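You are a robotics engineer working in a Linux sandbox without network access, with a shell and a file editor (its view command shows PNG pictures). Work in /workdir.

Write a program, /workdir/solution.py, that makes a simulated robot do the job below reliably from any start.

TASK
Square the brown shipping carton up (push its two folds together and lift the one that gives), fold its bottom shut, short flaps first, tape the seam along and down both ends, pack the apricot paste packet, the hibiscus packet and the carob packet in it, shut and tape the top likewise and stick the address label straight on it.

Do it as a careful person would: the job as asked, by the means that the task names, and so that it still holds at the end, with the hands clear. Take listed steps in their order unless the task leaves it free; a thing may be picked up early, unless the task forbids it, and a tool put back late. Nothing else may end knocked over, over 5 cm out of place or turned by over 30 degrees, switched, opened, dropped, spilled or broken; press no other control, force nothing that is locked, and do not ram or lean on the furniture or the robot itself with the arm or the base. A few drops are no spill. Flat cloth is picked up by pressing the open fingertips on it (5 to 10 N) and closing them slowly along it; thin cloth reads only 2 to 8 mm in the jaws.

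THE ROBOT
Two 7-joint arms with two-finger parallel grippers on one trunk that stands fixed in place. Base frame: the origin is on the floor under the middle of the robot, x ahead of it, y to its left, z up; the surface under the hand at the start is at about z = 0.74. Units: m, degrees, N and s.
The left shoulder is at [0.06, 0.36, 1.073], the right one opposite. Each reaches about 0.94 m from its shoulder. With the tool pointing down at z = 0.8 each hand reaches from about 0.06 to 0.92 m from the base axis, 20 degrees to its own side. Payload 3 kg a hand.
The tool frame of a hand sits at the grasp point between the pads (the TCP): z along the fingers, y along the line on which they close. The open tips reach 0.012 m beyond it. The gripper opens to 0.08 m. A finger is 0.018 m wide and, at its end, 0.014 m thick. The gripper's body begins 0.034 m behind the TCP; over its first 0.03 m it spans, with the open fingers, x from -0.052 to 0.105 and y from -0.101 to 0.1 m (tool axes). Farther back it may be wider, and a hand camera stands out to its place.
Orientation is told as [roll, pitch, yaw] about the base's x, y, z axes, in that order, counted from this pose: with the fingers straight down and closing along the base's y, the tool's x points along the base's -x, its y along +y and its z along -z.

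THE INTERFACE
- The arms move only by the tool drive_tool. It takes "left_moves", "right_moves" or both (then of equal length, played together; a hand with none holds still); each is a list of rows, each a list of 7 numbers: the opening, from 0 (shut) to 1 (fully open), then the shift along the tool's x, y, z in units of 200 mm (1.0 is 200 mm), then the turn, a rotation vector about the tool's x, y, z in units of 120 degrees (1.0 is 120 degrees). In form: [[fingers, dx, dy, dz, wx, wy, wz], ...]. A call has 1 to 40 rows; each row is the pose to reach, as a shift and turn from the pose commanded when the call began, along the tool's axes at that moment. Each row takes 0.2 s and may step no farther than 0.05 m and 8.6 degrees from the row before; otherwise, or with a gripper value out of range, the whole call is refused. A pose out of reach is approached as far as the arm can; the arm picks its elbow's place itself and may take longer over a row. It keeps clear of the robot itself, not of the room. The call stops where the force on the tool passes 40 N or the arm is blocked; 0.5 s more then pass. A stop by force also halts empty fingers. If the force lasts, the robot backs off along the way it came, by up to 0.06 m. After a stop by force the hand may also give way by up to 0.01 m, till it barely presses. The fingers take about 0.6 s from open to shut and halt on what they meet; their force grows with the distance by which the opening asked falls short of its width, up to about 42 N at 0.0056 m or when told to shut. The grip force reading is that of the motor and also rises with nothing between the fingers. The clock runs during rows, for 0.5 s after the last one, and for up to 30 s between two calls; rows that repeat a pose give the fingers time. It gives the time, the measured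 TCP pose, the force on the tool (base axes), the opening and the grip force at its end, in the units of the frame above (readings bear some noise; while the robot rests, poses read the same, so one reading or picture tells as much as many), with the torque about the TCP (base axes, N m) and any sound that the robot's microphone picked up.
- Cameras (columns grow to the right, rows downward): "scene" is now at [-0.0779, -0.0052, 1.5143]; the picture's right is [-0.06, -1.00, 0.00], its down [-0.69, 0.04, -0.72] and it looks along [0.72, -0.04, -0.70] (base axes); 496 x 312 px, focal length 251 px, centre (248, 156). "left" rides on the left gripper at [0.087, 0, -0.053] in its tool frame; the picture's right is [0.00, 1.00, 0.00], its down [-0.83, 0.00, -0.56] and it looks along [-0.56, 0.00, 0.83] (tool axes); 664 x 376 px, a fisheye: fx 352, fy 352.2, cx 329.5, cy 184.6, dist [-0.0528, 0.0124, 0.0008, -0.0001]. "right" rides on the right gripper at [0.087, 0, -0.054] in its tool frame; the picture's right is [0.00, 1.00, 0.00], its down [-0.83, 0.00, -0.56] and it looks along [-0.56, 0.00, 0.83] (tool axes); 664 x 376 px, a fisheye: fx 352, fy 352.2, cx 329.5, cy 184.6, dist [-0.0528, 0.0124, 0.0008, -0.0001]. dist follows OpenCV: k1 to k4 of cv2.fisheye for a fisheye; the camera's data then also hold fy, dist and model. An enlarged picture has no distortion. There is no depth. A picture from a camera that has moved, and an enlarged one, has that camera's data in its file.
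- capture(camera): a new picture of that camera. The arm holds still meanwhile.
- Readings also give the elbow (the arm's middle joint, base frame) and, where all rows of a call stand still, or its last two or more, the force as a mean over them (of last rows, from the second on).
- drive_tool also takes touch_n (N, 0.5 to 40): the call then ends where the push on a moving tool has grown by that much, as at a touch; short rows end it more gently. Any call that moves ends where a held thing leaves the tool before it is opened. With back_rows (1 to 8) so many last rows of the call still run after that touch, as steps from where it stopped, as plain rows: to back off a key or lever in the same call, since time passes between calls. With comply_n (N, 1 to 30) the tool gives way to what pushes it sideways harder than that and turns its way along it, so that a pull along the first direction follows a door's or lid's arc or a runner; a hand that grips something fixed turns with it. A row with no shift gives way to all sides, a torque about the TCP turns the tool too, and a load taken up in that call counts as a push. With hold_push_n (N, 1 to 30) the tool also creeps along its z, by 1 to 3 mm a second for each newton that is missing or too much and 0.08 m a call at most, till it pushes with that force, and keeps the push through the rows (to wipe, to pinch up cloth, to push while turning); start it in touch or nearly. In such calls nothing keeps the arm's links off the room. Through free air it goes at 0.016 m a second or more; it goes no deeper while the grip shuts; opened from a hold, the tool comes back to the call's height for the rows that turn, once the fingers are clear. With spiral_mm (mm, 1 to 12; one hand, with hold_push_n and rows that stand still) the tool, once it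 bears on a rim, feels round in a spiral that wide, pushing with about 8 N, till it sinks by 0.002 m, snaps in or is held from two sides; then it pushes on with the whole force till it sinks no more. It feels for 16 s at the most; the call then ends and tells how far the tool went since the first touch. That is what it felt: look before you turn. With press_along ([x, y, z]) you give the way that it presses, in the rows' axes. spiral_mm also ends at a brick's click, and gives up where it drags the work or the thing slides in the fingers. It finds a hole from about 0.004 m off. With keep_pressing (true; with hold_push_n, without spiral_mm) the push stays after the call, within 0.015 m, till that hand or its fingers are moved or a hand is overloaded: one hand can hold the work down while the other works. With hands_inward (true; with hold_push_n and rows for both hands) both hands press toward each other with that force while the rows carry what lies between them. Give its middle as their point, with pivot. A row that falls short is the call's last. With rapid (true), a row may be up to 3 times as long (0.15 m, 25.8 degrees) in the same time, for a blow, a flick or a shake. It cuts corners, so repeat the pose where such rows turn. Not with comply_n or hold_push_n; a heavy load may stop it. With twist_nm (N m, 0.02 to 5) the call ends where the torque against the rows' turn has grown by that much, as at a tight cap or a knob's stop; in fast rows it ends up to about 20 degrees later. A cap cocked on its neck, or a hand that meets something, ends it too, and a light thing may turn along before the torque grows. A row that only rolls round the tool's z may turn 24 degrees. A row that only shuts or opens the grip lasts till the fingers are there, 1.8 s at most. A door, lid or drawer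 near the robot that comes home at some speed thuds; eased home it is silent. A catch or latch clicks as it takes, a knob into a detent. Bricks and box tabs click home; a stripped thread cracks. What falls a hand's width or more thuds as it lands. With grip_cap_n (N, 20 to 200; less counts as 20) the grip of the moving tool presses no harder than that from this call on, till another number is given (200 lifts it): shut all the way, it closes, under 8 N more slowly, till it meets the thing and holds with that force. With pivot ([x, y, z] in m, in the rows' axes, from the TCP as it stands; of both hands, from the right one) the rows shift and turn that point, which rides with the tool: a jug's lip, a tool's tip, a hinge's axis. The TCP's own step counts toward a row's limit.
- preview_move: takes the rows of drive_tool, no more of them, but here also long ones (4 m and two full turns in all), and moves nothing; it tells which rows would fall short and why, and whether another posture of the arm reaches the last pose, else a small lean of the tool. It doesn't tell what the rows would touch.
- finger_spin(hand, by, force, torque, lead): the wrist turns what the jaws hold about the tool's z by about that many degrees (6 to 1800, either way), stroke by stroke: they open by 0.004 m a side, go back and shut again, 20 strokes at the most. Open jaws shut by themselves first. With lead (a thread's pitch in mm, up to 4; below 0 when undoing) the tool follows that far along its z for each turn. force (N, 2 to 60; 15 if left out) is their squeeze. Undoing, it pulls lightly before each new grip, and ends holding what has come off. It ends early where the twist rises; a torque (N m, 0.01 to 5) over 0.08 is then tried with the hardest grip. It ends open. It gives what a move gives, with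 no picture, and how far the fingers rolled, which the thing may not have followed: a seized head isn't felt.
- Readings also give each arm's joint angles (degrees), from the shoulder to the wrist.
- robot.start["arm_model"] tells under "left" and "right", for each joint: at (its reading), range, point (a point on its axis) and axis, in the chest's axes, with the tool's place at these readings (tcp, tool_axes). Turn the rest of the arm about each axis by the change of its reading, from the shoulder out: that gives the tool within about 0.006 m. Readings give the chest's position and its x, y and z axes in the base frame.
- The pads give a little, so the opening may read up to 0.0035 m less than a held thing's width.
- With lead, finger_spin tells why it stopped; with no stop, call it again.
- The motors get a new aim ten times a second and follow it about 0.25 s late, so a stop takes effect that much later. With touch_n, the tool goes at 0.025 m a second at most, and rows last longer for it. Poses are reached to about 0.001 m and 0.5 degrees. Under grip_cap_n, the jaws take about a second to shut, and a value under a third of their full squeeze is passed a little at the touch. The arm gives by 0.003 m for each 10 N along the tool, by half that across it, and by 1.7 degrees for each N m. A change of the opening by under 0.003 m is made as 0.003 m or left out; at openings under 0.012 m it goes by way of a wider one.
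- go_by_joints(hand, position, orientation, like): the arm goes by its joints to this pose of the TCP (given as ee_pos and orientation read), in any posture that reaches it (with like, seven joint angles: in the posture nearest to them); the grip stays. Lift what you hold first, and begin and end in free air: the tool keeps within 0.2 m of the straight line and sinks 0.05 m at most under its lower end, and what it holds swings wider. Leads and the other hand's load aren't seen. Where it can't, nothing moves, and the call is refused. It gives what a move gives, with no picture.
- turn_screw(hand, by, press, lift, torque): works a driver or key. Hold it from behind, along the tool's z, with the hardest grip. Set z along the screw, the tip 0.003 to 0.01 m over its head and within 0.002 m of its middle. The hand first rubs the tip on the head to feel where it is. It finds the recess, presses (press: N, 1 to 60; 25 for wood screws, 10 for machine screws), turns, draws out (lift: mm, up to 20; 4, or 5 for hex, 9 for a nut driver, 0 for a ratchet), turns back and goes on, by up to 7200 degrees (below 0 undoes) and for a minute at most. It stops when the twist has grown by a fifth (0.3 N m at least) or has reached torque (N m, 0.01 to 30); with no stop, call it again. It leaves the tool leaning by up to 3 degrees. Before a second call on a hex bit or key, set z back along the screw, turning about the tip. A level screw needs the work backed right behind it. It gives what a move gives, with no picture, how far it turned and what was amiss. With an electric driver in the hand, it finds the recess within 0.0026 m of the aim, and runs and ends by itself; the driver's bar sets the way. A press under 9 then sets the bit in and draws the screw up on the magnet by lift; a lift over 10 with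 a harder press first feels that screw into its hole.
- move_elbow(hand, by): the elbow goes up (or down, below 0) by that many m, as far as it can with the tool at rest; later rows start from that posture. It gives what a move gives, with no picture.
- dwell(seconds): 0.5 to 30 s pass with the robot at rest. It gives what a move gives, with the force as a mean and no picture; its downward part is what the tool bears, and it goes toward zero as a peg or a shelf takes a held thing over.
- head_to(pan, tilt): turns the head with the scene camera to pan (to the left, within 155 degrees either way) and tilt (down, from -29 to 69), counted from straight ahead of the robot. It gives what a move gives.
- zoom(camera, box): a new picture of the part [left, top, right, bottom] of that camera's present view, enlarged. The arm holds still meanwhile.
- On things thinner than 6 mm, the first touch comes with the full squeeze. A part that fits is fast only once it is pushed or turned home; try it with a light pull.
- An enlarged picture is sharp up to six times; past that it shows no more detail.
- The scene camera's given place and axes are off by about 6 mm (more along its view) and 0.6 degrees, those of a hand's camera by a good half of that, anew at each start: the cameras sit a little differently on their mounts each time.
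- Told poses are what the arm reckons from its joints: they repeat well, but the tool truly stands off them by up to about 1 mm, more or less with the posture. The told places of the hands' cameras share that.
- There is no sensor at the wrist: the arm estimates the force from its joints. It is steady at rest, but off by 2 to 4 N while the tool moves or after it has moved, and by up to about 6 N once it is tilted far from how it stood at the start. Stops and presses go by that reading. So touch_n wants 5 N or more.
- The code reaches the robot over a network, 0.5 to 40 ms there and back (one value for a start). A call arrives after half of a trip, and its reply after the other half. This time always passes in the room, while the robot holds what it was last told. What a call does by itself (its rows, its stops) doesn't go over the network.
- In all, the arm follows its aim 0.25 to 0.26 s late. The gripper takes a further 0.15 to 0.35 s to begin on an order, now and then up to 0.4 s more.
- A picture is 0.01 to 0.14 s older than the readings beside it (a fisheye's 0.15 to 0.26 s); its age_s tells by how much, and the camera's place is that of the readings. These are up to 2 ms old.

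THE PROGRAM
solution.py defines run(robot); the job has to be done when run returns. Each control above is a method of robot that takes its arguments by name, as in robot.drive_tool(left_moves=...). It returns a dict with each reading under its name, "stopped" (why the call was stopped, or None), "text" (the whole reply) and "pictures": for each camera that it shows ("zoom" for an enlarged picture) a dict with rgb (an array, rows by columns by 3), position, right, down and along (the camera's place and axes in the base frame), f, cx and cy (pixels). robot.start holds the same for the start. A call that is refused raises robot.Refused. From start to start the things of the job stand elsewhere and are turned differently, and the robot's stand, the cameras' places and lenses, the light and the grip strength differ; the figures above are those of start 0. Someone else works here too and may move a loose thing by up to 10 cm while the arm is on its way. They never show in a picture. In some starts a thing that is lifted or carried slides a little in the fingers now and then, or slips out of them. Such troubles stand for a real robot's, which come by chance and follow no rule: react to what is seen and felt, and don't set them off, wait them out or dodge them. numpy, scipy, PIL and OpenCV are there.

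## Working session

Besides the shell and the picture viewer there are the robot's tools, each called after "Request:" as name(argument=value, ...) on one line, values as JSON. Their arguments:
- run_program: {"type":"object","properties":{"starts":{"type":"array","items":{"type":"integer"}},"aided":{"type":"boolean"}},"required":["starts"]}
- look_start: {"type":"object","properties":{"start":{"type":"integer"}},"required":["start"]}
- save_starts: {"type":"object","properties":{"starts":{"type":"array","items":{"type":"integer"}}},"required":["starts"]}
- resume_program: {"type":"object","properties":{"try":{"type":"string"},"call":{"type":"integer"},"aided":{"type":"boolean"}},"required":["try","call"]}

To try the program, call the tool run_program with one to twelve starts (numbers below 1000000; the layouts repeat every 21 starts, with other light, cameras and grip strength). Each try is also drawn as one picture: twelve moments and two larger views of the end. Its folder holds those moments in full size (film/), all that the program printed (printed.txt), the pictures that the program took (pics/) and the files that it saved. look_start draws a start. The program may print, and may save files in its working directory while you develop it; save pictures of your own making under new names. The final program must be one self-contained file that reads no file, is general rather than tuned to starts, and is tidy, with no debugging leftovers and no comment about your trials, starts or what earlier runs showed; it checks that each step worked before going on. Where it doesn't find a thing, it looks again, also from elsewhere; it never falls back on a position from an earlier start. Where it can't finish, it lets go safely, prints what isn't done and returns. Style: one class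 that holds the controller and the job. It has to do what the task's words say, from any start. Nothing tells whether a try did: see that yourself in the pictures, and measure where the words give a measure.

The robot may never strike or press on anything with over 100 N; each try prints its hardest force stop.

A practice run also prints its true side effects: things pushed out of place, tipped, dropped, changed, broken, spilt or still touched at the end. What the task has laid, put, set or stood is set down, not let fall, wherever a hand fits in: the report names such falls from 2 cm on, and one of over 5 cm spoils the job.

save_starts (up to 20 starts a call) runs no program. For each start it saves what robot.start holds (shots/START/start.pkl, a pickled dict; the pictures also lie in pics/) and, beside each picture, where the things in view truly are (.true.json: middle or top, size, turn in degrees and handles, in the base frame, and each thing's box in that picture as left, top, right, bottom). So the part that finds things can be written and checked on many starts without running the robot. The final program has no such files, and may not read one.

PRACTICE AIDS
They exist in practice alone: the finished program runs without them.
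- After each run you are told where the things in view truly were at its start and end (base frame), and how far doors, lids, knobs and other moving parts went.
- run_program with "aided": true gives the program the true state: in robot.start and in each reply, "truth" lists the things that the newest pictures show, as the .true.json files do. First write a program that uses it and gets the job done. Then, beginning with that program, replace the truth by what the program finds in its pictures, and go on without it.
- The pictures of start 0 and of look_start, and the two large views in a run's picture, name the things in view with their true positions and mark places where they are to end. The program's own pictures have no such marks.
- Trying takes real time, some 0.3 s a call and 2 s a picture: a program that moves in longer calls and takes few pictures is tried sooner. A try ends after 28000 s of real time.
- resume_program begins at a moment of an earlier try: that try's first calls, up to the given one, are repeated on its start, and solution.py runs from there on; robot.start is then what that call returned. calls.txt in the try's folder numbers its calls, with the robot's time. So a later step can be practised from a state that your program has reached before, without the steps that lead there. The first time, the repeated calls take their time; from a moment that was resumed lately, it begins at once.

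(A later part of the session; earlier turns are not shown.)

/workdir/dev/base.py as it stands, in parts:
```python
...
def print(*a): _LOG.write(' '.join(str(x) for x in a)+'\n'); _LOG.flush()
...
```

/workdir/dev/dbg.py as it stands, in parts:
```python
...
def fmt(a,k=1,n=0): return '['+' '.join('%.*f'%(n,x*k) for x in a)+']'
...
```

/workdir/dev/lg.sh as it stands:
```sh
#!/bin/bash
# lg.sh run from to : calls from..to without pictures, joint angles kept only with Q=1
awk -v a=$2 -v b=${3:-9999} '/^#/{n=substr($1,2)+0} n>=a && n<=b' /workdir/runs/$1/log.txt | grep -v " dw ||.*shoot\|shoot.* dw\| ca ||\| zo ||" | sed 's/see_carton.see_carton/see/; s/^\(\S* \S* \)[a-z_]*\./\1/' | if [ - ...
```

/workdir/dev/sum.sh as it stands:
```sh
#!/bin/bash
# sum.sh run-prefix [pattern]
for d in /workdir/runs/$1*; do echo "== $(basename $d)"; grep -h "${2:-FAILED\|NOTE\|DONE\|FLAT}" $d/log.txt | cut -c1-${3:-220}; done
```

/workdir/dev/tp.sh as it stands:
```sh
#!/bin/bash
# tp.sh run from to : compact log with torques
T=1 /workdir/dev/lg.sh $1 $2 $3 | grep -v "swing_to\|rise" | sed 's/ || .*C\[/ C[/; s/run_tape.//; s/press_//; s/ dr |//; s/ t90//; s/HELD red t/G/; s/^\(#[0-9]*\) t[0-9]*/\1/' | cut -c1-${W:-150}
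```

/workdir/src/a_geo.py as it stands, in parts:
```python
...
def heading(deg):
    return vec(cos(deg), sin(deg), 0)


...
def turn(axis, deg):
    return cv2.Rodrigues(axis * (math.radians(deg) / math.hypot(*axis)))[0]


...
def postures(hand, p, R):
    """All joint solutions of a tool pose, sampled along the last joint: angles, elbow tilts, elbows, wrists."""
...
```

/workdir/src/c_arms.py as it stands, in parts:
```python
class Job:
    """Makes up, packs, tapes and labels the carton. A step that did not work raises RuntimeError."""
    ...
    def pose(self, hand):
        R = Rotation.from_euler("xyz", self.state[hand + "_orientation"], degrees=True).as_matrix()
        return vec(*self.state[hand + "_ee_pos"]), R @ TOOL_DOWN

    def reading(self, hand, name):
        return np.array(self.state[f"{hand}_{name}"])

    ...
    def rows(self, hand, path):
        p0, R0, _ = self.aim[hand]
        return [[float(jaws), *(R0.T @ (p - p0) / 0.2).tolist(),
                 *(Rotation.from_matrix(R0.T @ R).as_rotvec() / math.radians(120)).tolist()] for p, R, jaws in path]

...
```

Request:
resume_program(try="053_start0", call=100, aided=true)

```text
start 0: the program ran to its end; ended at 518 s after 149 calls; force stops 0; side effects: parcel apricot is still touched; picture: runs/054_start0/film.png
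truly, at the start (base frame, m): brown shipping carton middle [0.688, 0.038, 0.742], turned -85.0 degrees; apricot paste packet middle [0.73, 0.441, 0.759], turned -1.0 degrees; brown shipping carton inside top [0.643, 0.034, 0.813], turned -85.0 degrees; hibiscus packet middle [0.729, 0.356, 0.764], turned -1.0 degrees; carob packet middle [0.727, 0.271, 0.762], turned -1.0 degrees; address label middle [0.637, -0.451, 0.815], turned -73.0 degrees; brown shipping carton back wall middle [0.7, -0.102, 0.751], turned to 178.0 degrees (shut 90.0, open 0.0); brown shipping carton back bottom flap middle [0.614, -0.109, 0.751], turned to 0.0 degrees (shut 90.0, open 0.0); brown shipping carton back top flap middle [0.786, -0.094, 0.751], turned to 0.0 degrees (shut 90.0, open 0.0); packet tray middle [0.729, 0.356, 0.746], turned -91.0 degrees; brown shipping carton front bottom flap middle [0.602, 0.03, 0.742], turned to 0.0 degrees (shut 90.0, open 0.0); brown shipping carton left wall middle [0.685, 0.073, 0.748], turned to 2.0 degrees (shut 90.0, open 0.0); brown shipping carton front top flap middle [0.774, 0.045, 0.742], turned to 0.0 degrees (shut 90.0, open 0.0); brown shipping carton left bottom flap middle [0.603, 0.066, 0.748], turned to 0.0 degrees (shut 90.0, open 0.0); label feeder middle [0.662, -0.443, 0.777], turned -73.0 degrees; brown shipping carton left top flap middle [0.767, 0.08, 0.748], turned to 0.0 degrees (shut 90.0, open 0.0)
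truly, at the end (base frame, m): brown shipping carton middle [0.763, -0.067, 0.792], turned -95.0 degrees; apricot paste packet middle [0.73, 0.44, 0.761], turned -1.0 degrees; brown shipping carton inside top [0.692, -0.062, 0.748], turned -95.0 degrees; hibiscus packet middle [0.729, 0.356, 0.764], turned -1.0 degrees; carob packet middle [0.727, 0.271, 0.762], turned -1.0 degrees; address label middle [0.637, -0.451, 0.815], turned -73.0 degrees; packet tray middle [0.729, 0.356, 0.746], turned -91.0 degrees; red tape gun middle [0.901, 0.293, 0.769], turned -92.0 degrees; brown shipping carton right top flap middle [0.682, -0.199, 0.862], turned to -50.1 degrees (shut 90.0, open 0.0); brown shipping carton back top flap middle [0.593, -0.06, 0.866], turned to -49.4 degrees (shut 90.0, open 0.0); brown shipping carton left top flap middle [0.701, 0.069, 0.862], turned to -49.2 degrees (shut 90.0, open 0.0); brown shipping carton left wall middle [0.7, 0.042, 0.792], turned to 87.3 degrees (shut 90.0, open 0.0); brown shipping carton right wall middle [0.683, -0.171, 0.792], turned to 87.3 degrees (shut 90.0, open 0.0); label feeder middle [0.662, -0.443, 0.777], turned -73.0 degrees; brown shipping carton back wall middle [0.62, -0.062, 0.792], turned to 92.7 degrees (shut 90.0, open 0.0); brown shipping carton left bottom flap middle [0.699, 0.006, 0.746], turned to 89.9 degrees (shut 90.0, open 0.0)
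truly, parts that move: brown shipping carton back wall turns from 90 (shut) to 0 (open) degrees: 178 at the start, 45 to 178 on the way, 92.7 at the end; brown shipping carton back bottom flap turns from 90 (shut) to 0 (open) degrees: 0 at the start, -2.7 to 90.3 on the way, 90 at the end; brown shipping carton back top flap turns from 90 (shut) to 0 (open) degrees: 0 at the start, -87.9 to 2.8 on the way, -49.4 at the end; brown shipping carton front bottom flap turns from 90 (shut) to 0 (open) degrees: 0 at the start, 0 to 90.3 on the way, 90.2 at the end; brown shipping carton left wall turns from 90 (shut) to 0 (open) degrees: 2 at the start, 2 to 135 on the way, 87.3 at the end; brown shipping carton front top flap turns from 90 (shut) to 0 (open) degrees: 0 at the start, -86.2 to 1.5 on the way, -48.4 at the end; brown shipping carton left bottom flap turns from 90 (shut) to 0 (open) degrees: 0 at the start, 0 to 141.2 on the way, 89.9 at the end; brown shipping carton left top flap turns from 90 (shut) to 0 (open) degrees: 0 at the start, -87.2 to 0.1 on the way, -49.2 at the end
FAILED 11 pack the apricot paste packet stopped in row 3 (left hand): the arm was blocked (forearm on something outside); the commanded pose is now the measured one
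```

Request:
resume_program(try="053_start4", call=120, aided=true)

```text
start 4: the program ran to its end; ended at 289 s after 8 calls; force stops 0; side effects: parcel gun is still touched; picture: runs/055_start4/film.png
truly, at the start (base frame, m): brown shipping carton middle [0.562, 0.435, 0.742], turned -45.0 degrees; apricot paste packet middle [0.277, 0.714, 0.759], turned 42.0 degrees; brown shipping carton inside top [0.53, 0.404, 0.813], turned -45.0 degrees; hibiscus packet middle [0.334, 0.651, 0.764], turned 42.0 degrees; carob packet middle [0.391, 0.588, 0.762], turned 42.0 degrees; address label middle [0.824, 0.167, 0.815], turned -58.0 degrees; brown shipping carton left bottom flap middle [0.479, 0.402, 0.748], turned to 0.0 degrees (shut 90.0, open 0.0); packet tray middle [0.334, 0.651, 0.746], turned -48.0 degrees; brown shipping carton left wall middle [0.537, 0.46, 0.748], turned to 2.0 degrees (shut 90.0, open 0.0); brown shipping carton front bottom flap middle [0.501, 0.374, 0.742], turned to 0.0 degrees (shut 90.0, open 0.0); brown shipping carton left top flap middle [0.595, 0.519, 0.748], turned to 0.0 degrees (shut 90.0, open 0.0); brown shipping carton front top flap middle [0.623, 0.497, 0.742], turned to 0.0 degrees (shut 90.0, open 0.0); red tape gun middle [0.459, 0.831, 0.769], turned -59.0 degrees; brown shipping carton back bottom flap middle [0.6, 0.275, 0.751], turned to 0.0 degrees (shut 90.0, open 0.0); brown shipping carton right bottom flap middle [0.628, 0.253, 0.744], turned to -0.0 degrees (shut 90.0, open 0.0); brown shipping carton back wall middle [0.661, 0.337, 0.751], turned to 178.0 degrees (shut 90.0, open 0.0)
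truly, at the end (base frame, m): brown shipping carton middle [0.575, 0.409, 0.861], turned -170.0 degrees; apricot paste packet middle [0.277, 0.714, 0.759], turned 42.0 degrees; brown shipping carton inside top [0.588, 0.338, 0.906], turned -170.0 degrees; hibiscus packet middle [0.334, 0.651, 0.764], turned 42.0 degrees; carob packet middle [0.391, 0.588, 0.762], turned 42.0 degrees; address label middle [0.824, 0.167, 0.815], turned -58.0 degrees; red tape gun middle [0.471, 0.83, 0.776], turned -58.0 degrees; packet tray middle [0.334, 0.651, 0.746], turned -48.0 degrees; large halva tin middle [0.682, 1.121, 0.785], turned -45.0 degrees
truly, parts that move: brown shipping carton left bottom flap turns from 90 (shut) to 0 (open) degrees: 0 at the start, 0 to 142.7 on the way, 88.6 at the end; brown shipping carton left wall turns from 90 (shut) to 0 (open) degrees: 2 at the start, 2 to 133.9 on the way, 87.4 at the end; brown shipping carton front bottom flap turns from 90 (shut) to 0 (open) degrees: 0 at the start, 0 to 84.7 on the way, 49.3 at the end; brown shipping carton left top flap turns from 90 (shut) to 0 (open) degrees: 0 at the start, 0 to 0 on the way, 0 at the end; brown shipping carton front top flap turns from 90 (shut) to 0 (open) degrees: 0 at the start, 0 to 1.2 on the way, 1.2 at the end; brown shipping carton back bottom flap turns from 90 (shut) to 0 (open) degrees: 0 at the start, -2.3 to 85.3 on the way, 49.7 at the end; brown shipping carton right bottom flap turns from 90 (shut) to 0 (open) degrees: -0 at the start, -0 to 146.1 on the way, 88.6 at the end; brown shipping carton back wall turns from 90 (shut) to 0 (open) degrees: 178 at the start, 46.1 to 178 on the way, 92.6 at the end
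FAILED 7 tape the bottom stopped in row 1 (left hand): the arm was blocked (hand on something outside); the commanded pose is now the measured one
```

```bash
cd /workdir; dev/sum.sh 054 "STEP\|FAILED\|SEE\|SPOT" 150; W=130 dev/tp.sh 054_start0 107 170 | grep -v "steady\|let_go" | sed 's/C\[.*y-1[0-9]*//' | head -70; Q=1 T=1 dev/lg.sh 055_start4 120 130 | sed 's/|| .*C\[/C[/' | cut -c1-220; Q=1 dev/lg.sh 054_start0 243 260 | sed 's/|| .*C\[/C[/' | cut -c1-220
```

```text
== 054_start0
STEP 7 tape the bottom at call 100 t=221
   SPOT tape gun 0.52 [904 264 270] err [2 3 1]
   SEE <lambda> 0.77 [692 35] [23] err [-3.6 -3.8 -0.3]
   SEE model 0.60 [693 37] [23 102 98] err [-2.1 -4.1 -0.3]
STEP 8 turn the carton over at call 180 t=375
   SEE model 0.72 [683 -64] [177 8 2] err [5.3 -4.2 0.4]
STEP 9 open the long flaps at call 206 t=427
   SEE model 0.77 [677 -67] [178 4 -50] err [-0.9 -3.7 -0.0]
STEP 10 open the short flaps at call 218 t=454
   SEE model 0.71 [687 -66] [87 3 -51] err [-4.2 -7.4 0.1]
   SEE model 0.77 [686 -69] [86 -52 -47] err [-5.5 -8.2 1.4]
STEP 11 pack the apricot paste packet at call 241 t=503
   SPOT apricot paste packet 0.70 [731 440 -2] err [1 -1 -1]
FAILED 11 RuntimeError('stopped in row 3 (left hand): the arm was blocked (forearm on something outside); the commanded pose is now the measured one')
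#107 take L[882 338 774] F[-1 -1 0] T[0.10 0.02 -0.37] o56.0 
#108 take L[882 339 776] F[1 1 1] T[0.09 0.04 -0.17] o22.0  G[-40 18 -0]g42
#109 take L[882 338 875] F[1 1 -4] T[0.20 0.06 -0.18] o21.9  G[-41 18 1]g42
   SEE <lambda> 0.77 [692 35] [23] err [-3.6 -3.8 -0.3]
#123 L[462 -54 1023] F[3 2 -5] T[0.09 0.05 -0.52] o21.9  G[-40 17 1]g42
#124 wall.roll L[474 -49 1024] F[3 -0 -6] T[-0.35 0.12 -0.55] o21.9  G[-40 17 1]g42
#125 wall.roll L[477 -47 1024] F[3 -0 -5] T[-0.23 0.15 -0.59] o21.9  G[-41 17 1]g42
#126 wall.roll L[480 -46 1024] F[2 0 -5] T[-0.11 0.28 -0.60] o21.9  G[-41 17 2]g42
#127 wall.roll L[483 -45 1024] F[1 0 -6] T[-0.41 0.30 -0.63] o21.9  G[-41 16 1]g42
#128 wall.roll L[484 -45 1023] F[-1 -1 -6] T[-0.37 0.79 -0.66] o21.9  G[-40 17 1]g42
#129 wall.roll L[485 -44 1023] F[-2 -1 -6] T[-0.56 0.93 -0.69] o21.9  G[-40 17 1]g42
   NOTE 129 ['heard: rip']
#130 roll L[485 -44 1058] F[0 2 -8] T[-0.47 0.71 -0.85] o21.9  G[-40 17 1]g42
   NOTE 130 ['heard: rip']
#131 roll L[500 -38 1078] F[3 1 -7] T[-0.33 0.11 -0.70] o21.9  G[-41 17 1]g42
#132 top.roll L[500 -38 1076] F[4 -0 -3] T[-0.18 -0.30 -0.71] o21.9  G[-40 17 2]g42
   NOTE 132 ['heard: rip']
#133 top.roll L[499 -38 1075] F[3 0 0] T[-0.14 -0.48 -0.66] o21.9  G[-41 17 1]g42
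#134 roll L[522 -28 1074] F[3 1 1] T[-0.07 -0.64 -0.62] o21.9  G[-40 17 1]g42
   NOTE 134 ['heard: rip']
#137 top.roll L[589 -1 1098] F[2 2 6] T[-0.02 -0.62 -0.83] o21.9  G[-41 16 2]g42
   NOTE 137 ['heard: rip, rip']
#138 top.roll L[659 29 1109] F[1 1 2] T[-0.19 -0.07 -0.56] o21.9  G[-40 17 2]g42
   NOTE 138 ['heard: rip']
#139 top.roll L[730 60 1107] F[2 2 2] T[-0.30 0.14 -0.69] o21.9  G[-40 18 2]g42
   NOTE 139 ['heard: rip, rip']
#140 top.roll L[800 89 1091] F[2 0 -3] T[-0.58 0.14 -0.48] o21.9  G[-40 18 2]g42
   NOTE 140 ['heard: rip']
#141 top.roll L[800 89 1091] F[4 0 -1] T[-0.53 0.12 -0.52] o21.9  G[-40 17 1]g42
#142 top.roll L[865 117 1064] F[3 2 -4] T[-0.45 0.00 -0.48] o21.9  G[-40 17 1]g42
   NOTE 142 ['heard: rip, rip']
#143 top.roll L[865 116 1064] F[4 3 -2] T[-0.51 0.11 -0.57] o21.9  G[-40 18 2]g42
#144 top.roll L[865 116 1063] F[4 2 -0] T[-0.60 0.19 -0.57] o21.9  G[-40 18 2]g42
#145 top.roll L[886 125 1063] F[3 1 1] T[-0.53 0.55 -0.47] o21.9  G[-40 18 1]g42
   NOTE 145 ['heard: rip']
#154 roll L[914 138 1037] F[4 2 -6] T[0.01 -0.03 -0.66] o21.9  G[-39 18 1]g42
   NOTE 154 ['heard: rip']
#155 wall.roll L[915 137 1037] F[4 1 -6] T[-0.06 -0.08 -0.61] o21.9  G[-39 18 1]g42
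#156 wall.roll L[912 136 1038] F[5 2 -8] T[-0.15 -0.22 -0.74] o21.9  G[-40 18 1]g42
#157 wall.roll L[910 136 1038] F[8 3 -8] T[0.09 -0.76 -0.77] o21.9  G[-40 18 2]g42
   NOTE 157 ['heard: rip']
#158 wall.roll L[909 136 1038] F[9 3 -8] T[0.10 -0.79 -0.86] o21.9  G[-40 18 2]g42
#159 wall.roll L[908 136 1037] F[10 4 -7] T[0.18 -0.94 -0.75] o21.9  G[-40 18 1]g42
#160 roll L[908 136 1006] F[8 4 -4] T[0.63 -0.75 -0.45] o21.9  G[-40 18 2]g42
   NOTE 160 ['heard: rip, rip']
#161 roll L[911 136 1005] F[5 3 -5] T[0.05 -0.31 -0.56] o21.9  G[-40 18 1]g41
#162 L[877 122 1030] F[9 2 -5] T[0.11 -0.76 -0.58] o21.9  G[-40 17 1]g42
   NOTE 162 ['heard: snap']
#163 L[909 134 1034] F[3 3 -7] T[-0.11 -0.13 -0.70] o21.9  G[-40 18 2]g42
#164 L[909 135 1122] F[3 1 -8] T[-0.14 -0.23 -0.49] o21.9  G[-40 18 1]g42
#167 L[834 104 1217] F[4 1 -5] T[0.09 -0.02 -0.87] o21.9  G[-40 18 1]g42
#121 t277 take.reach_for.approach.swing_to go | L[420 844 1070] F[1 1 -0] T[0.08 0.06 -0.02] o56.3 q[-28 5 -26 117 1 48 -110] C[575 409 861] y-170 t90
#122 t279 take.reach_for.approach dr | L[420 845 854] F[-0 1 0] T[-0.01 0.04 -0.06] o56.3 q[-31 27 -21 123 20 21 -123] C[575 409 861] y-170 t90
   SPOT tape gun 0.32 [484 808 303] err [1 5 2]
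#125 t282 take dr | L[422 853 811] F[1 0 0] T[0.21 0.04 -0.06] o56.3 q[-35 33 -17 120 23 18 -126] C[575 409 861] y-170 t90
#126 t284 take dr | L[426 858 776] F[1 2 1] T[-0.03 0.07 -0.15] o56.3 q[-36 38 -15 117 26 16 -128] C[575 409 861] y-170 t90
#127 t286 take dr | L[425 858 777] F[-1 2 4] T[0.10 0.18 -0.12] o22.8 q[-36 38 -15 117 26 16 -128] C[575 409 861] y-170 t90 HELD red t[-40 17 3]g25
#128 t289 take dr | L[435 854 779] F[1 0 -4] T[0.39 0.36 -0.14] o21.9 q[-91 46 36 113 -62 29 -68] C[575 409 861] y-170 t90 HELD red t[-40 17 2]g25
   NOTE 128 ['the left forearm leant on something, up to 117 N', 'hardest press of base, trunk or arm so far: 111 N', 'stopped in row 1 (left hand): the arm was blocked (hand on something outside); the commanded pose is 
FAILED 7 RuntimeError('stopped in row 1 (left hand): the arm was blocked (hand on something outside); the commanded pose is now the measured one') | move:594 < take:1088 < tape:1136 < drive:1356
#243 t510 take.reach_for.approach dr | L[717 441 845] F[0 -0 -2] o68.4 q[-17 33 9 116 -9 11 -181] C[763 -67 792] y-95 t90
   SPOT apricot paste packet 0.70 [731 440 -2] err [1 -1 -1]
#246 t513 take dr | L[720 441 801] F[-0 -0 1] o68.4 q[-17 39 9 114 -11 8 -182] C[763 -67 792] y-95 t90
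#247 t514 take dr | L[731 440 768] F[-0 0 0] o68.4 q[-16 45 8 109 -12 7 -181] C[763 -67 792] y-95 t90
   NOTE 247 ['the left forearm leant on something, up to 23 N']
#248 t517 take dr | L[732 440 768] F[-0 0 -0] o51.9 q[-16 45 8 109 -12 7 -181] C[763 -67 792] y-95 t90 HELD apric[-5 -0 8]g17
   NOTE 248 ['the left forearm leant on something, up to 17 N']
#249 t518 take dr | L[731 439 770] F[1 1 -3] o51.9 q[-16 44 8 109 -12 7 -181] C[763 -67 792] y-95 t90 HELD apric[-4 -1 8]g17
   NOTE 249 ['the left forearm leant on something, up to 24 N', 'stopped in row 3 (left hand): the arm was blocked (forearm on something outside); the commanded pose is now the measured one']
FAILED 11 RuntimeError('stopped in row 3 (left hand): the arm was blocked (forearm on something outside); the commanded pose is now the measured one') | move:594 < take:1088 < pack:1101 < drive:1356
```

```bash
cd /workdir; cat > solution.py <<'P'
def run(robot):
    o=robot.drive_tool(left_moves=[[0,0,0,0,0,0,0]]*8,right_moves=[[0,0,0,0,0,0,0]]*8)
    print('GRIP',o['left_grip_force'],o['right_grip_force'])
P
tail -5 runs/055_start4/calls.txt
```

```text
124 279.7 s capture
125 282.1 s drive_tool
126 283.5 s drive_tool
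127 285.6 s drive_tool
128 289.4 s drive_tool
```

Request:
run_program(starts=[1,2,4,9,16,25], aided=true)

```text
start 1: the program ran to its end; ended at 3 s after 1 calls; force stops 0; side effects: none; picture: runs/056_start1/film.png
truly, at the start (base frame, m): brown shipping carton middle [0.64, 0.334, 0.742], turned 55.0 degrees; apricot paste packet middle [0.452, 0.559, 0.759], turned -117.0 degrees; brown shipping carton inside top [0.677, 0.308, 0.813], turned 55.0 degrees; hibiscus packet middle [0.376, 0.597, 0.764], turned -117.0 degrees; carob packet middle [0.3, 0.635, 0.762], turned -117.0 degrees; address label middle [0.802, 0.165, 0.815], turned -59.0 degrees; packet tray middle [0.376, 0.597, 0.746], turned 153.0 degrees; brown shipping carton left top flap middle [0.553, 0.352, 0.748], turned to 0.0 degrees (shut 90.0, open 0.0); brown shipping carton front top flap middle [0.57, 0.383, 0.742], turned to 0.0 degrees (shut 90.0, open 0.0); brown shipping carton back top flap middle [0.649, 0.498, 0.751], turned to 0.0 degrees (shut 90.0, open 0.0); brown shipping carton left wall middle [0.62, 0.305, 0.748], turned to 2.0 degrees (shut 90.0, open 0.0); brown shipping carton left bottom flap middle [0.688, 0.258, 0.748], turned to 0.0 degrees (shut 90.0, open 0.0); red tape gun middle [0.501, 0.777, 0.769], turned -51.0 degrees; label feeder middle [0.825, 0.178, 0.777], turned -59.0 degrees; brown shipping carton back wall middle [0.72, 0.449, 0.751], turned to 178.0 degrees (shut 90.0, open 0.0)
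truly, at the end (base frame, m): brown shipping carton middle [0.64, 0.334, 0.742], turned 55.0 degrees; apricot paste packet middle [0.452, 0.559, 0.759], turned -117.0 degrees; brown shipping carton inside top [0.677, 0.308, 0.813], turned 55.0 degrees; hibiscus packet middle [0.376, 0.597, 0.764], turned -117.0 degrees; carob packet middle [0.3, 0.635, 0.762], turned -117.0 degrees; address label middle [0.802, 0.165, 0.815], turned -59.0 degrees; packet tray middle [0.376, 0.597, 0.746], turned 153.0 degrees; brown shipping carton left top flap middle [0.553, 0.352, 0.748], turned to 0.0 degrees (shut 90.0, open 0.0); brown shipping carton front top flap middle [0.57, 0.383, 0.742], turned to 0.0 degrees (shut 90.0, open 0.0); brown shipping carton back top flap middle [0.649, 0.498, 0.751], turned to 0.0 degrees (shut 90.0, open 0.0); brown shipping carton left wall middle [0.62, 0.305, 0.748], turned to 2.0 degrees (shut 90.0, open 0.0); brown shipping carton left bottom flap middle [0.688, 0.258, 0.748], turned to 0.0 degrees (shut 90.0, open 0.0); red tape gun middle [0.501, 0.777, 0.769], turned -51.0 degrees; label feeder middle [0.825, 0.178, 0.777], turned -59.0 degrees; brown shipping carton back wall middle [0.72, 0.449, 0.751], turned to 178.0 degrees (shut 90.0, open 0.0)
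truly, parts that move: brown shipping carton left top flap turns from 90 (shut) to 0 (open) degrees: 0 at the start, 0 to 0 on the way, 0 at the end; brown shipping carton front top flap turns from 90 (shut) to 0 (open) degrees: 0 at the start, 0 to 0 on the way, 0 at the end; brown shipping carton back top flap turns from 90 (shut) to 0 (open) degrees: 0 at the start, 0 to 0 on the way, 0 at the end; brown shipping carton left wall turns from 90 (shut) to 0 (open) degrees: 2 at the start, 2 to 2 on the way, 2 at the end; brown shipping carton left bottom flap turns from 90 (shut) to 0 (open) degrees: 0 at the start, 0 to 0 on the way, 0 at the end; brown shipping carton back wall turns from 90 (shut) to 0 (open) degrees: 178 at the start, 178 to 178 on the way, 178 at the end
GRIP 19.9 20.0

start 2: the program ran to its end; ended at 3 s after 1 calls; force stops 0; side effects: none; picture: runs/056_start2/film.png
truly, at the start (base frame, m): brown shipping carton middle [0.753, 0.003, 0.742], turned -89.0 degrees; apricot paste packet middle [0.663, 0.355, 0.759], turned 5.0 degrees; brown shipping carton inside top [0.708, 0.002, 0.813], turned -89.0 degrees; hibiscus packet middle [0.67, 0.27, 0.764], turned 5.0 degrees; carob packet middle [0.677, 0.185, 0.762], turned 5.0 degrees; address label middle [0.703, -0.332, 0.815], turned -114.0 degrees; packet tray middle [0.67, 0.27, 0.746], turned -85.0 degrees; brown shipping carton back bottom flap middle [0.669, -0.138, 0.751], turned to 0.0 degrees (shut 90.0, open 0.0); label feeder middle [0.727, -0.342, 0.777], turned -114.0 degrees; brown shipping carton back wall middle [0.755, -0.137, 0.751], turned to 178.0 degrees (shut 90.0, open 0.0); brown shipping carton front bottom flap middle [0.666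, 0.002, 0.742], turned to 0.0 degrees (shut 90.0, open 0.0); brown shipping carton left bottom flap middle [0.67, 0.037, 0.748], turned to 0.0 degrees (shut 90.0, open 0.0); red tape gun middle [0.871, 0.351, 0.769], turned -93.0 degrees; brown shipping carton left wall middle [0.752, 0.038, 0.748], turned to 2.0 degrees (shut 90.0, open 0.0); brown shipping carton back top flap middle [0.841, -0.135, 0.751], turned to 0.0 degrees (shut 90.0, open 0.0); brown shipping carton left top flap middle [0.834, 0.04, 0.748], turned to 0.0 degrees (shut 90.0, open 0.0)
truly, at the end (base frame, m): brown shipping carton middle [0.753, 0.003, 0.742], turned -89.0 degrees; apricot paste packet middle [0.663, 0.355, 0.759], turned 5.0 degrees; brown shipping carton inside top [0.708, 0.002, 0.813], turned -89.0 degrees; hibiscus packet middle [0.67, 0.27, 0.764], turned 5.0 degrees; carob packet middle [0.677, 0.185, 0.762], turned 5.0 degrees; address label middle [0.703, -0.332, 0.815], turned -114.0 degrees; packet tray middle [0.67, 0.27, 0.746], turned -85.0 degrees; brown shipping carton back bottom flap middle [0.669, -0.138, 0.751], turned to 0.0 degrees (shut 90.0, open 0.0); label feeder middle [0.727, -0.342, 0.777], turned -114.0 degrees; brown shipping carton back wall middle [0.755, -0.137, 0.751], turned to 178.0 degrees (shut 90.0, open 0.0); brown shipping carton front bottom flap middle [0.666, 0.002, 0.742], turned to 0.0 degrees (shut 90.0, open 0.0); brown shipping carton left bottom flap middle [0.67, 0.037, 0.748], turned to 0.0 degrees (shut 90.0, open 0.0); red tape gun middle [0.871, 0.351, 0.769], turned -93.0 degrees; brown shipping carton left wall middle [0.752, 0.038, 0.748], turned to 2.0 degrees (shut 90.0, open 0.0); brown shipping carton back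 top flap middle [0.841, -0.135, 0.751], turned to 0.0 degrees (shut 90.0, open 0.0); brown shipping carton left top flap middle [0.834, 0.04, 0.748], turned to 0.0 degrees (shut 90.0, open 0.0)
truly, parts that move: brown shipping carton back bottom flap turns from 90 (shut) to 0 (open) degrees: 0 at the start, 0 to 0 on the way, 0 at the end; brown shipping carton back wall turns from 90 (shut) to 0 (open) degrees: 178 at the start, 178 to 178 on the way, 178 at the end; brown shipping carton front bottom flap turns from 90 (shut) to 0 (open) degrees: 0 at the start, 0 to 0 on the way, 0 at the end; brown shipping carton left bottom flap turns from 90 (shut) to 0 (open) degrees: 0 at the start, 0 to 0 on the way, 0 at the end; brown shipping carton left wall turns from 90 (shut) to 0 (open) degrees: 2 at the start, 2 to 2 on the way, 2 at the end; brown shipping carton back top flap turns from 90 (shut) to 0 (open) degrees: 0 at the start, 0 to 0 on the way, 0 at the end; brown shipping carton left top flap turns from 90 (shut) to 0 (open) degrees: 0 at the start, 0 to 0 on the way, 0 at the end
GRIP 20.9 20.8

start 4: the program ran to its end; ended at 3 s after 1 calls; force stops 0; side effects: none; picture: runs/056_start4/film.png
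truly, at the start (base frame, m): brown shipping carton middle [0.562, 0.435, 0.742], turned -45.0 degrees; apricot paste packet middle [0.277, 0.714, 0.759], turned 42.0 degrees; brown shipping carton inside top [0.53, 0.404, 0.813], turned -45.0 degrees; hibiscus packet middle [0.334, 0.651, 0.764], turned 42.0 degrees; carob packet middle [0.391, 0.588, 0.762], turned 42.0 degrees; address label middle [0.824, 0.167, 0.815], turned -58.0 degrees; brown shipping carton left bottom flap middle [0.479, 0.402, 0.748], turned to 0.0 degrees (shut 90.0, open 0.0); packet tray middle [0.334, 0.651, 0.746], turned -48.0 degrees; brown shipping carton left wall middle [0.537, 0.46, 0.748], turned to 2.0 degrees (shut 90.0, open 0.0); brown shipping carton front bottom flap middle [0.501, 0.374, 0.742], turned to 0.0 degrees (shut 90.0, open 0.0); brown shipping carton left top flap middle [0.595, 0.519, 0.748], turned to 0.0 degrees (shut 90.0, open 0.0); brown shipping carton front top flap middle [0.623, 0.497, 0.742], turned to 0.0 degrees (shut 90.0, open 0.0); red tape gun middle [0.459, 0.831, 0.769], turned -59.0 degrees; brown shipping carton back bottom flap middle [0.6, 0.275, 0.751], turned to 0.0 degrees (shut 90.0, open 0.0); brown shipping carton right bottom flap middle [0.628, 0.253, 0.744], turned to -0.0 degrees (shut 90.0, open 0.0); brown shipping carton back wall middle [0.661, 0.337, 0.751], turned to 178.0 degrees (shut 90.0, open 0.0)
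truly, at the end (base frame, m): brown shipping carton middle [0.562, 0.435, 0.742], turned -45.0 degrees; apricot paste packet middle [0.277, 0.714, 0.759], turned 42.0 degrees; brown shipping carton inside top [0.53, 0.404, 0.813], turned -45.0 degrees; hibiscus packet middle [0.334, 0.651, 0.764], turned 42.0 degrees; carob packet middle [0.391, 0.588, 0.762], turned 42.0 degrees; address label middle [0.824, 0.167, 0.815], turned -58.0 degrees; brown shipping carton left bottom flap middle [0.479, 0.402, 0.748], turned to 0.0 degrees (shut 90.0, open 0.0); packet tray middle [0.334, 0.651, 0.746], turned -48.0 degrees; brown shipping carton left wall middle [0.537, 0.46, 0.748], turned to 2.0 degrees (shut 90.0, open 0.0); brown shipping carton front bottom flap middle [0.501, 0.374, 0.742], turned to 0.0 degrees (shut 90.0, open 0.0); brown shipping carton left top flap middle [0.595, 0.519, 0.748], turned to 0.0 degrees (shut 90.0, open 0.0); brown shipping carton front top flap middle [0.623, 0.497, 0.742], turned to 0.0 degrees (shut 90.0, open 0.0); red tape gun middle [0.459, 0.831, 0.769], turned -59.0 degrees; brown shipping carton back bottom flap middle [0.6, 0.275, 0.751], turned to 0.0 degrees (shut 90.0, open 0.0); brown shipping carton right bottom flap middle [0.628, 0.253, 0.744], turned to -0.0 degrees (shut 90.0, open 0.0); brown shipping carton back wall middle [0.661, 0.337, 0.751], turned to 178.0 degrees (shut 90.0, open 0.0)
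truly, parts that move: brown shipping carton left bottom flap turns from 90 (shut) to 0 (open) degrees: 0 at the start, 0 to 0 on the way, 0 at the end; brown shipping carton left wall turns from 90 (shut) to 0 (open) degrees: 2 at the start, 2 to 2 on the way, 2 at the end; brown shipping carton front bottom flap turns from 90 (shut) to 0 (open) degrees: 0 at the start, 0 to 0 on the way, 0 at the end; brown shipping carton left top flap turns from 90 (shut) to 0 (open) degrees: 0 at the start, 0 to 0 on the way, 0 at the end; brown shipping carton front top flap turns from 90 (shut) to 0 (open) degrees: 0 at the start, 0 to 0 on the way, 0 at the end; brown shipping carton back bottom flap turns from 90 (shut) to 0 (open) degrees: 0 at the start, 0 to 0 on the way, 0 at the end; brown shipping carton right bottom flap turns from 90 (shut) to 0 (open) degrees: -0 at the start, -0 to -0 on the way, -0 at the end; brown shipping carton back wall turns from 90 (shut) to 0 (open) degrees: 178 at the start, 178 to 178 on the way, 178 at the end
GRIP 19.5 17.3

start 9: the program ran to its end; ended at 3 s after 1 calls; force stops 0; side effects: none; picture: runs/056_start9/film.png
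truly, at the start (base frame, m): brown shipping carton middle [0.692, 0.012, 0.742], turned -103.0 degrees; apricot paste packet middle [0.7, 0.395, 0.759], turned -10.0 degrees; brown shipping carton inside top [0.648, 0.022, 0.813], turned -103.0 degrees; hibiscus packet middle [0.686, 0.311, 0.764], turned -10.0 degrees; carob packet middle [0.671, 0.227, 0.762], turned -10.0 degrees; address label middle [0.713, -0.324, 0.815], turned -76.0 degrees; brown shipping carton right bottom flap middle [0.571, -0.14, 0.744], turned to -0.0 degrees (shut 90.0, open 0.0); brown shipping carton back bottom flap middle [0.576, -0.105, 0.751], turned to 0.0 degrees (shut 90.0, open 0.0); brown shipping carton back wall middle [0.66, -0.125, 0.751], turned to 178.0 degrees (shut 90.0, open 0.0); label feeder middle [0.738, -0.318, 0.777], turned -76.0 degrees; brown shipping carton back top flap middle [0.744, -0.144, 0.751], turned to 0.0 degrees (shut 90.0, open 0.0); packet tray middle [0.686, 0.311, 0.746], turned -100.0 degrees; brown shipping carton left bottom flap middle [0.62, 0.065, 0.748], turned to 0.0 degrees (shut 90.0, open 0.0); brown shipping carton front bottom flap middle [0.608, 0.031, 0.742], turned to 0.0 degrees (shut 90.0, open 0.0); brown shipping carton left wall middle [0.7, 0.046, 0.748], turned to 2.0 degrees (shut 90.0, open 0.0); brown shipping carton front top flap middle [0.776, -0.008, 0.742], turned to 0.0 degrees (shut 90.0, open 0.0)
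truly, at the end (base frame, m): brown shipping carton middle [0.692, 0.012, 0.742], turned -103.0 degrees; apricot paste packet middle [0.7, 0.395, 0.759], turned -10.0 degrees; brown shipping carton inside top [0.648, 0.022, 0.813], turned -103.0 degrees; hibiscus packet middle [0.686, 0.311, 0.764], turned -10.0 degrees; carob packet middle [0.671, 0.227, 0.762], turned -10.0 degrees; address label middle [0.713, -0.324, 0.815], turned -76.0 degrees; brown shipping carton right bottom flap middle [0.571, -0.14, 0.744], turned to -0.0 degrees (shut 90.0, open 0.0); brown shipping carton back bottom flap middle [0.576, -0.105, 0.751], turned to 0.0 degrees (shut 90.0, open 0.0); brown shipping carton back wall middle [0.66, -0.125, 0.751], turned to 178.0 degrees (shut 90.0, open 0.0); label feeder middle [0.738, -0.318, 0.777], turned -76.0 degrees; brown shipping carton back top flap middle [0.744, -0.144, 0.751], turned to 0.0 degrees (shut 90.0, open 0.0); packet tray middle [0.686, 0.311, 0.746], turned -100.0 degrees; brown shipping carton left bottom flap middle [0.62, 0.065, 0.748], turned to 0.0 degrees (shut 90.0, open 0.0); brown shipping carton front bottom flap middle [0.608, 0.031, 0.742], turned to 0.0 degrees (shut 90.0, open 0.0); brown shipping carton left wall middle [0.7, 0.046, 0.748], turned to 2.0 degrees (shut 90.0, open 0.0); brown shipping carton front top flap middle [0.776, -0.008, 0.742], turned to 0.0 degrees (shut 90.0, open 0.0)
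truly, parts that move: brown shipping carton right bottom flap turns from 90 (shut) to 0 (open) degrees: -0 at the start, -0 to -0 on the way, -0 at the end; brown shipping carton back bottom flap turns from 90 (shut) to 0 (open) degrees: 0 at the start, 0 to 0 on the way, 0 at the end; brown shipping carton back wall turns from 90 (shut) to 0 (open) degrees: 178 at the start, 178 to 178 on the way, 178 at the end; brown shipping carton back top flap turns from 90 (shut) to 0 (open) degrees: 0 at the start, 0 to 0 on the way, 0 at the end; brown shipping carton left bottom flap turns from 90 (shut) to 0 (open) degrees: 0 at the start, 0 to 0 on the way, 0 at the end; brown shipping carton front bottom flap turns from 90 (shut) to 0 (open) degrees: 0 at the start, 0 to 0 on the way, 0 at the end; brown shipping carton left wall turns from 90 (shut) to 0 (open) degrees: 2 at the start, 2 to 2 on the way, 2 at the end; brown shipping carton front top flap turns from 90 (shut) to 0 (open) degrees: 0 at the start, 0 to 0 on the way, 0 at the end
GRIP 30.7 21.3

start 16: the program ran to its end; ended at 3 s after 1 calls; force stops 0; side effects: none; picture: runs/056_start16/film.png
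truly, at the start (base frame, m): brown shipping carton middle [0.587, 0.387, 0.742], turned -44.0 degrees; apricot paste packet middle [0.299, 0.68, 0.759], turned 39.0 degrees; brown shipping carton inside top [0.555, 0.355, 0.813], turned -44.0 degrees; hibiscus packet middle [0.353, 0.614, 0.764], turned 39.0 degrees; carob packet middle [0.407, 0.548, 0.762], turned 39.0 degrees; address label middle [0.802, 0.111, 0.815], turned -32.0 degrees; brown shipping carton left bottom flap middle [0.504, 0.353, 0.748], turned to 0.0 degrees (shut 90.0, open 0.0); brown shipping carton front bottom flap middle [0.526, 0.325, 0.742], turned to 0.0 degrees (shut 90.0, open 0.0); brown shipping carton left wall middle [0.561, 0.412, 0.748], turned to 2.0 degrees (shut 90.0, open 0.0); packet tray middle [0.353, 0.614, 0.746], turned -51.0 degrees; brown shipping carton left top flap middle [0.619, 0.471, 0.748], turned to 0.0 degrees (shut 90.0, open 0.0); brown shipping carton front top flap middle [0.647, 0.449, 0.742], turned to 0.0 degrees (shut 90.0, open 0.0); brown shipping carton back bottom flap middle [0.626, 0.228, 0.751], turned to 0.0 degrees (shut 90.0, open 0.0); brown shipping carton right bottom flap middle [0.654, 0.206, 0.744], turned to -0.0 degrees (shut 90.0, open 0.0); brown shipping carton back wall middle [0.687, 0.289, 0.751], turned to 178.0 degrees (shut 90.0, open 0.0); red tape gun middle [0.484, 0.776, 0.769], turned -45.0 degrees
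truly, at the end (base frame, m): brown shipping carton middle [0.587, 0.387, 0.742], turned -44.0 degrees; apricot paste packet middle [0.299, 0.68, 0.759], turned 39.0 degrees; brown shipping carton inside top [0.555, 0.355, 0.813], turned -44.0 degrees; hibiscus packet middle [0.353, 0.614, 0.764], turned 39.0 degrees; carob packet middle [0.407, 0.548, 0.762], turned 39.0 degrees; address label middle [0.802, 0.111, 0.815], turned -32.0 degrees; brown shipping carton left bottom flap middle [0.504, 0.353, 0.748], turned to 0.0 degrees (shut 90.0, open 0.0); brown shipping carton front bottom flap middle [0.526, 0.325, 0.742], turned to 0.0 degrees (shut 90.0, open 0.0); brown shipping carton left wall middle [0.561, 0.412, 0.748], turned to 2.0 degrees (shut 90.0, open 0.0); packet tray middle [0.353, 0.614, 0.746], turned -51.0 degrees; brown shipping carton left top flap middle [0.619, 0.471, 0.748], turned to 0.0 degrees (shut 90.0, open 0.0); brown shipping carton front top flap middle [0.647, 0.449, 0.742], turned to 0.0 degrees (shut 90.0, open 0.0); brown shipping carton back bottom flap middle [0.626, 0.228, 0.751], turned to 0.0 degrees (shut 90.0, open 0.0); brown shipping carton right bottom flap middle [0.654, 0.206, 0.744], turned to -0.0 degrees (shut 90.0, open 0.0); brown shipping carton back wall middle [0.687, 0.289, 0.751], turned to 178.0 degrees (shut 90.0, open 0.0); red tape gun middle [0.484, 0.776, 0.769], turned -45.0 degrees
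truly, parts that move: brown shipping carton left bottom flap turns from 90 (shut) to 0 (open) degrees: 0 at the start, 0 to 0 on the way, 0 at the end; brown shipping carton front bottom flap turns from 90 (shut) to 0 (open) degrees: 0 at the start, 0 to 0 on the way, 0 at the end; brown shipping carton left wall turns from 90 (shut) to 0 (open) degrees: 2 at the start, 2 to 2 on the way, 2 at the end; brown shipping carton left top flap turns from 90 (shut) to 0 (open) degrees: 0 at the start, 0 to 0 on the way, 0 at the end; brown shipping carton front top flap turns from 90 (shut) to 0 (open) degrees: 0 at the start, 0 to 0 on the way, 0 at the end; brown shipping carton back bottom flap turns from 90 (shut) to 0 (open) degrees: 0 at the start, 0 to 0 on the way, 0 at the end; brown shipping carton right bottom flap turns from 90 (shut) to 0 (open) degrees: -0 at the start, -0 to -0 on the way, -0 at the end; brown shipping carton back wall turns from 90 (shut) to 0 (open) degrees: 178 at the start, 178 to 178 on the way, 178 at the end
GRIP 18.9 20.5

start 25: the program ran to its end; ended at 3 s after 1 calls; force stops 0; side effects: none; picture: runs/056_start25/film.png
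truly, at the start (base frame, m): brown shipping carton middle [0.562, 0.436, 0.742], turned -45.0 degrees; apricot paste packet middle [0.277, 0.714, 0.759], turned 42.0 degrees; brown shipping carton inside top [0.53, 0.404, 0.813], turned -45.0 degrees; hibiscus packet middle [0.334, 0.651, 0.764], turned 42.0 degrees; carob packet middle [0.391, 0.588, 0.762], turned 42.0 degrees; address label middle [0.824, 0.167, 0.815], turned -58.0 degrees; brown shipping carton left wall middle [0.537, 0.46, 0.748], turned to 2.0 degrees (shut 90.0, open 0.0); brown shipping carton left bottom flap middle [0.479, 0.402, 0.748], turned to 0.0 degrees (shut 90.0, open 0.0); brown shipping carton front bottom flap middle [0.501, 0.374, 0.742], turned to 0.0 degrees (shut 90.0, open 0.0); brown shipping carton left top flap middle [0.595, 0.519, 0.748], turned to 0.0 degrees (shut 90.0, open 0.0); brown shipping carton front top flap middle [0.622, 0.497, 0.742], turned to 0.0 degrees (shut 90.0, open 0.0); packet tray middle [0.334, 0.651, 0.746], turned -48.0 degrees; brown shipping carton back bottom flap middle [0.6, 0.276, 0.751], turned to 0.0 degrees (shut 90.0, open 0.0); brown shipping carton right bottom flap middle [0.628, 0.254, 0.744], turned to -0.0 degrees (shut 90.0, open 0.0); brown shipping carton back wall middle [0.661, 0.337, 0.751], turned to 178.0 degrees (shut 90.0, open 0.0); brown shipping carton back top flap middle [0.722, 0.398, 0.751], turned to 0.0 degrees (shut 90.0, open 0.0)
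truly, at the end (base frame, m): brown shipping carton middle [0.562, 0.436, 0.742], turned -45.0 degrees; apricot paste packet middle [0.277, 0.714, 0.759], turned 42.0 degrees; brown shipping carton inside top [0.53, 0.404, 0.813], turned -45.0 degrees; hibiscus packet middle [0.334, 0.651, 0.764], turned 42.0 degrees; carob packet middle [0.391, 0.588, 0.762], turned 42.0 degrees; address label middle [0.824, 0.167, 0.815], turned -58.0 degrees; brown shipping carton left wall middle [0.537, 0.46, 0.748], turned to 2.0 degrees (shut 90.0, open 0.0); brown shipping carton left bottom flap middle [0.479, 0.402, 0.748], turned to 0.0 degrees (shut 90.0, open 0.0); brown shipping carton front bottom flap middle [0.501, 0.374, 0.742], turned to 0.0 degrees (shut 90.0, open 0.0); brown shipping carton left top flap middle [0.595, 0.519, 0.748], turned to 0.0 degrees (shut 90.0, open 0.0); brown shipping carton front top flap middle [0.622, 0.497, 0.742], turned to 0.0 degrees (shut 90.0, open 0.0); packet tray middle [0.334, 0.651, 0.746], turned -48.0 degrees; brown shipping carton back bottom flap middle [0.6, 0.276, 0.751], turned to 0.0 degrees (shut 90.0, open 0.0); brown shipping carton right bottom flap middle [0.628, 0.254, 0.744], turned to -0.0 degrees (shut 90.0, open 0.0); brown shipping carton back wall middle [0.661, 0.337, 0.751], turned to 178.0 degrees (shut 90.0, open 0.0); brown shipping carton back top flap middle [0.722, 0.398, 0.751], turned to 0.0 degrees (shut 90.0, open 0.0)
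truly, parts that move: brown shipping carton left wall turns from 90 (shut) to 0 (open) degrees: 2 at the start, 2 to 2 on the way, 2 at the end; brown shipping carton left bottom flap turns from 90 (shut) to 0 (open) degrees: 0 at the start, 0 to 0 on the way, 0 at the end; brown shipping carton front bottom flap turns from 90 (shut) to 0 (open) degrees: 0 at the start, 0 to 0 on the way, 0 at the end; brown shipping carton left top flap turns from 90 (shut) to 0 (open) degrees: 0 at the start, 0 to 0 on the way, 0 at the end; brown shipping carton front top flap turns from 90 (shut) to 0 (open) degrees: 0 at the start, 0 to 0 on the way, 0 at the end; brown shipping carton back bottom flap turns from 90 (shut) to 0 (open) degrees: 0 at the start, 0 to 0 on the way, 0 at the end; brown shipping carton right bottom flap turns from 90 (shut) to 0 (open) degrees: -0 at the start, -0 to -0 on the way, -0 at the end; brown shipping carton back wall turns from 90 (shut) to 0 (open) degrees: 178 at the start, 178 to 178 on the way, 178 at the end
GRIP 27.3 26.9
```

```bash
cd /workdir; cat src/a_geo.py src/a_see.py src/b_poses.py src/c_arms.py src/d_look.py src/e_steps.py dev/dbg.py > solution.py; cat >> solution.py <<'P'
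def run(robot):
    j=Job(robot); p,R=j.pose('left'); j.aim['left']=(p,R,0.0); a=heading(303); print(j.reading('left','joint angles'))
    for roll in (10,20,30,45,-45,-60):
        path=[(p+0.1*f*Z,turn(a,roll*f)@R,0.0) for f in np.arange(1,14)/13]
        o=robot.preview_move(left_moves=j.rows('left',path)); print(roll,[k for k in o if k not in('text',)][:6],[l for l in o['text'].split('\n') if not l.startswith(('left_','right_','chest','head','truth','time'))])
        q=j.reading('left','joint angles'); s=''
        for pp,RR,_ in path[::3]:
            Q=postures('left',pp,RR)[0]; q=Q[np.argmin(np.linalg.norm(Q-q,axis=1))]; s+=fmt(q)
        print(s)
P
```

```text
(no output)
```

Request:
resume_program(try="055_start4", call=127, aided=true)

```text
start 4: the program ran to its end; ended at 286 s after 6 calls; force stops 0; side effects: parcel gun is still touched; picture: runs/057_start4/film.png
truly, at the start (base frame, m): brown shipping carton middle [0.562, 0.435, 0.742], turned -45.0 degrees; apricot paste packet middle [0.277, 0.714, 0.759], turned 42.0 degrees; brown shipping carton inside top [0.53, 0.404, 0.813], turned -45.0 degrees; hibiscus packet middle [0.334, 0.651, 0.764], turned 42.0 degrees; carob packet middle [0.391, 0.588, 0.762], turned 42.0 degrees; address label middle [0.824, 0.167, 0.815], turned -58.0 degrees; brown shipping carton left bottom flap middle [0.479, 0.402, 0.748], turned to 0.0 degrees (shut 90.0, open 0.0); packet tray middle [0.334, 0.651, 0.746], turned -48.0 degrees; brown shipping carton left wall middle [0.537, 0.46, 0.748], turned to 2.0 degrees (shut 90.0, open 0.0); brown shipping carton front bottom flap middle [0.501, 0.374, 0.742], turned to 0.0 degrees (shut 90.0, open 0.0); brown shipping carton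 left top flap middle [0.595, 0.519, 0.748], turned to 0.0 degrees (shut 90.0, open 0.0); brown shipping carton front top flap middle [0.623, 0.497, 0.742], turned to 0.0 degrees (shut 90.0, open 0.0); red tape gun middle [0.459, 0.831, 0.769], turned -59.0 degrees; brown shipping carton back bottom flap middle [0.6, 0.275, 0.751], turned to 0.0 degrees (shut 90.0, open 0.0); brown shipping carton right bottom flap middle [0.628, 0.253, 0.744], turned to -0.0 degrees (shut 90.0, open 0.0); brown shipping carton back wall middle [0.661, 0.337, 0.751], turned to 178.0 degrees (shut 90.0, open 0.0)
truly, at the end (base frame, m): brown shipping carton middle [0.575, 0.409, 0.861], turned -170.0 degrees; apricot paste packet middle [0.277, 0.714, 0.759], turned 42.0 degrees; brown shipping carton inside top [0.588, 0.338, 0.906], turned -170.0 degrees; hibiscus packet middle [0.334, 0.651, 0.764], turned 42.0 degrees; carob packet middle [0.391, 0.588, 0.762], turned 42.0 degrees; address label middle [0.824, 0.167, 0.815], turned -58.0 degrees; red tape gun middle [0.462, 0.835, 0.773], turned -56.0 degrees; packet tray middle [0.334, 0.651, 0.746], turned -48.0 degrees; large halva tin middle [0.682, 1.121, 0.785], turned -45.0 degrees
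truly, parts that move: brown shipping carton left bottom flap turns from 90 (shut) to 0 (open) degrees: 0 at the start, 0 to 88.6 on the way, 88.6 at the end; brown shipping carton left wall turns from 90 (shut) to 0 (open) degrees: 2 at the start, 2 to 2 on the way, 2 at the end; brown shipping carton front bottom flap turns from 90 (shut) to 0 (open) degrees: 0 at the start, 0 to 49.3 on the way, 49.3 at the end; brown shipping carton left top flap turns from 90 (shut) to 0 (open) degrees: 0 at the start, 0 to 0 on the way, 0 at the end; brown shipping carton front top flap turns from 90 (shut) to 0 (open) degrees: 0 at the start, 0 to 1.2 on the way, 1.2 at the end; brown shipping carton back bottom flap turns from 90 (shut) to 0 (open) degrees: 0 at the start, 0 to 49.7 on the way, 49.7 at the end; brown shipping carton right bottom flap turns from 90 (shut) to 0 (open) degrees: -0 at the start, -0 to 88.6 on the way, 88.6 at the end; brown shipping carton back wall turns from 90 (shut) to 0 (open) degrees: 178 at the start, 178 to 178 on the way, 178 at the end
[ -36.1   38.5  -15.2  117.2   25.9   16.  -127.8]
10 ['stopped', 'every row is in reach', 'truth', 'pictures'] ['every row is in reach']
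[-36 37 -16 118 27 16 -129][-37 34 -14 120 26 14 -129][-39 30 -13 122 26 13 -129][-40 27 -11 124 25 12 -129][-42 24 -9 126 24 11 -129]
20 ['stopped', 'every row is in reach', 'truth', 'pictures'] ['every row is in reach']
[-37 37 -14 118 27 15 -129][-41 33 -10 122 29 10 -132][-47 30 -4 124 30 5 -135][-53 27 4 127 35 1 -141][-64 25 15 128 40 -3 -147]
30 ['stopped', 'every row is in reach', 'truth', 'pictures'] ['every row is in reach']
[-38 37 -13 119 26 13 -129][-46 33 -4 123 31 5 -135][-59 31 10 126 33 -3 -141][-77 31 27 130 28 -12 -141][-90 33 40 133 19 -20 -138]
45 ['stopped', 'every row is in reach', 'truth', 'pictures'] ['every row is in reach']
[-38 37 -13 119 30 12 -132][-55 33 6 124 34 -2 -141][-79 35 29 130 22 -16 -138][-93 40 41 133 10 -28 -135][-138 90 74 125 -142 33 -39]
-45 ['stopped', 'every row is in reach', 'truth', 'pictures'] ['every row is in reach']
[-32 39 -20 116 25 22 -126][-26 39 -28 109 18 39 -120][-24 42 -32 101 14 55 -117][-22 46 -35 90 12 72 -117][-24 52 -35 78 9 89 -117]
-60 ['stopped', 'every row is in reach', 'truth', 'pictures'] ['every row is in reach']
[-33 38 -19 115 21 23 -123][-27 41 -27 106 14 45 -117][-27 45 -28 93 8 66 -114][-29 53 -28 76 5 88 -114][-32 65 -30 52 4 112 -117]
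```

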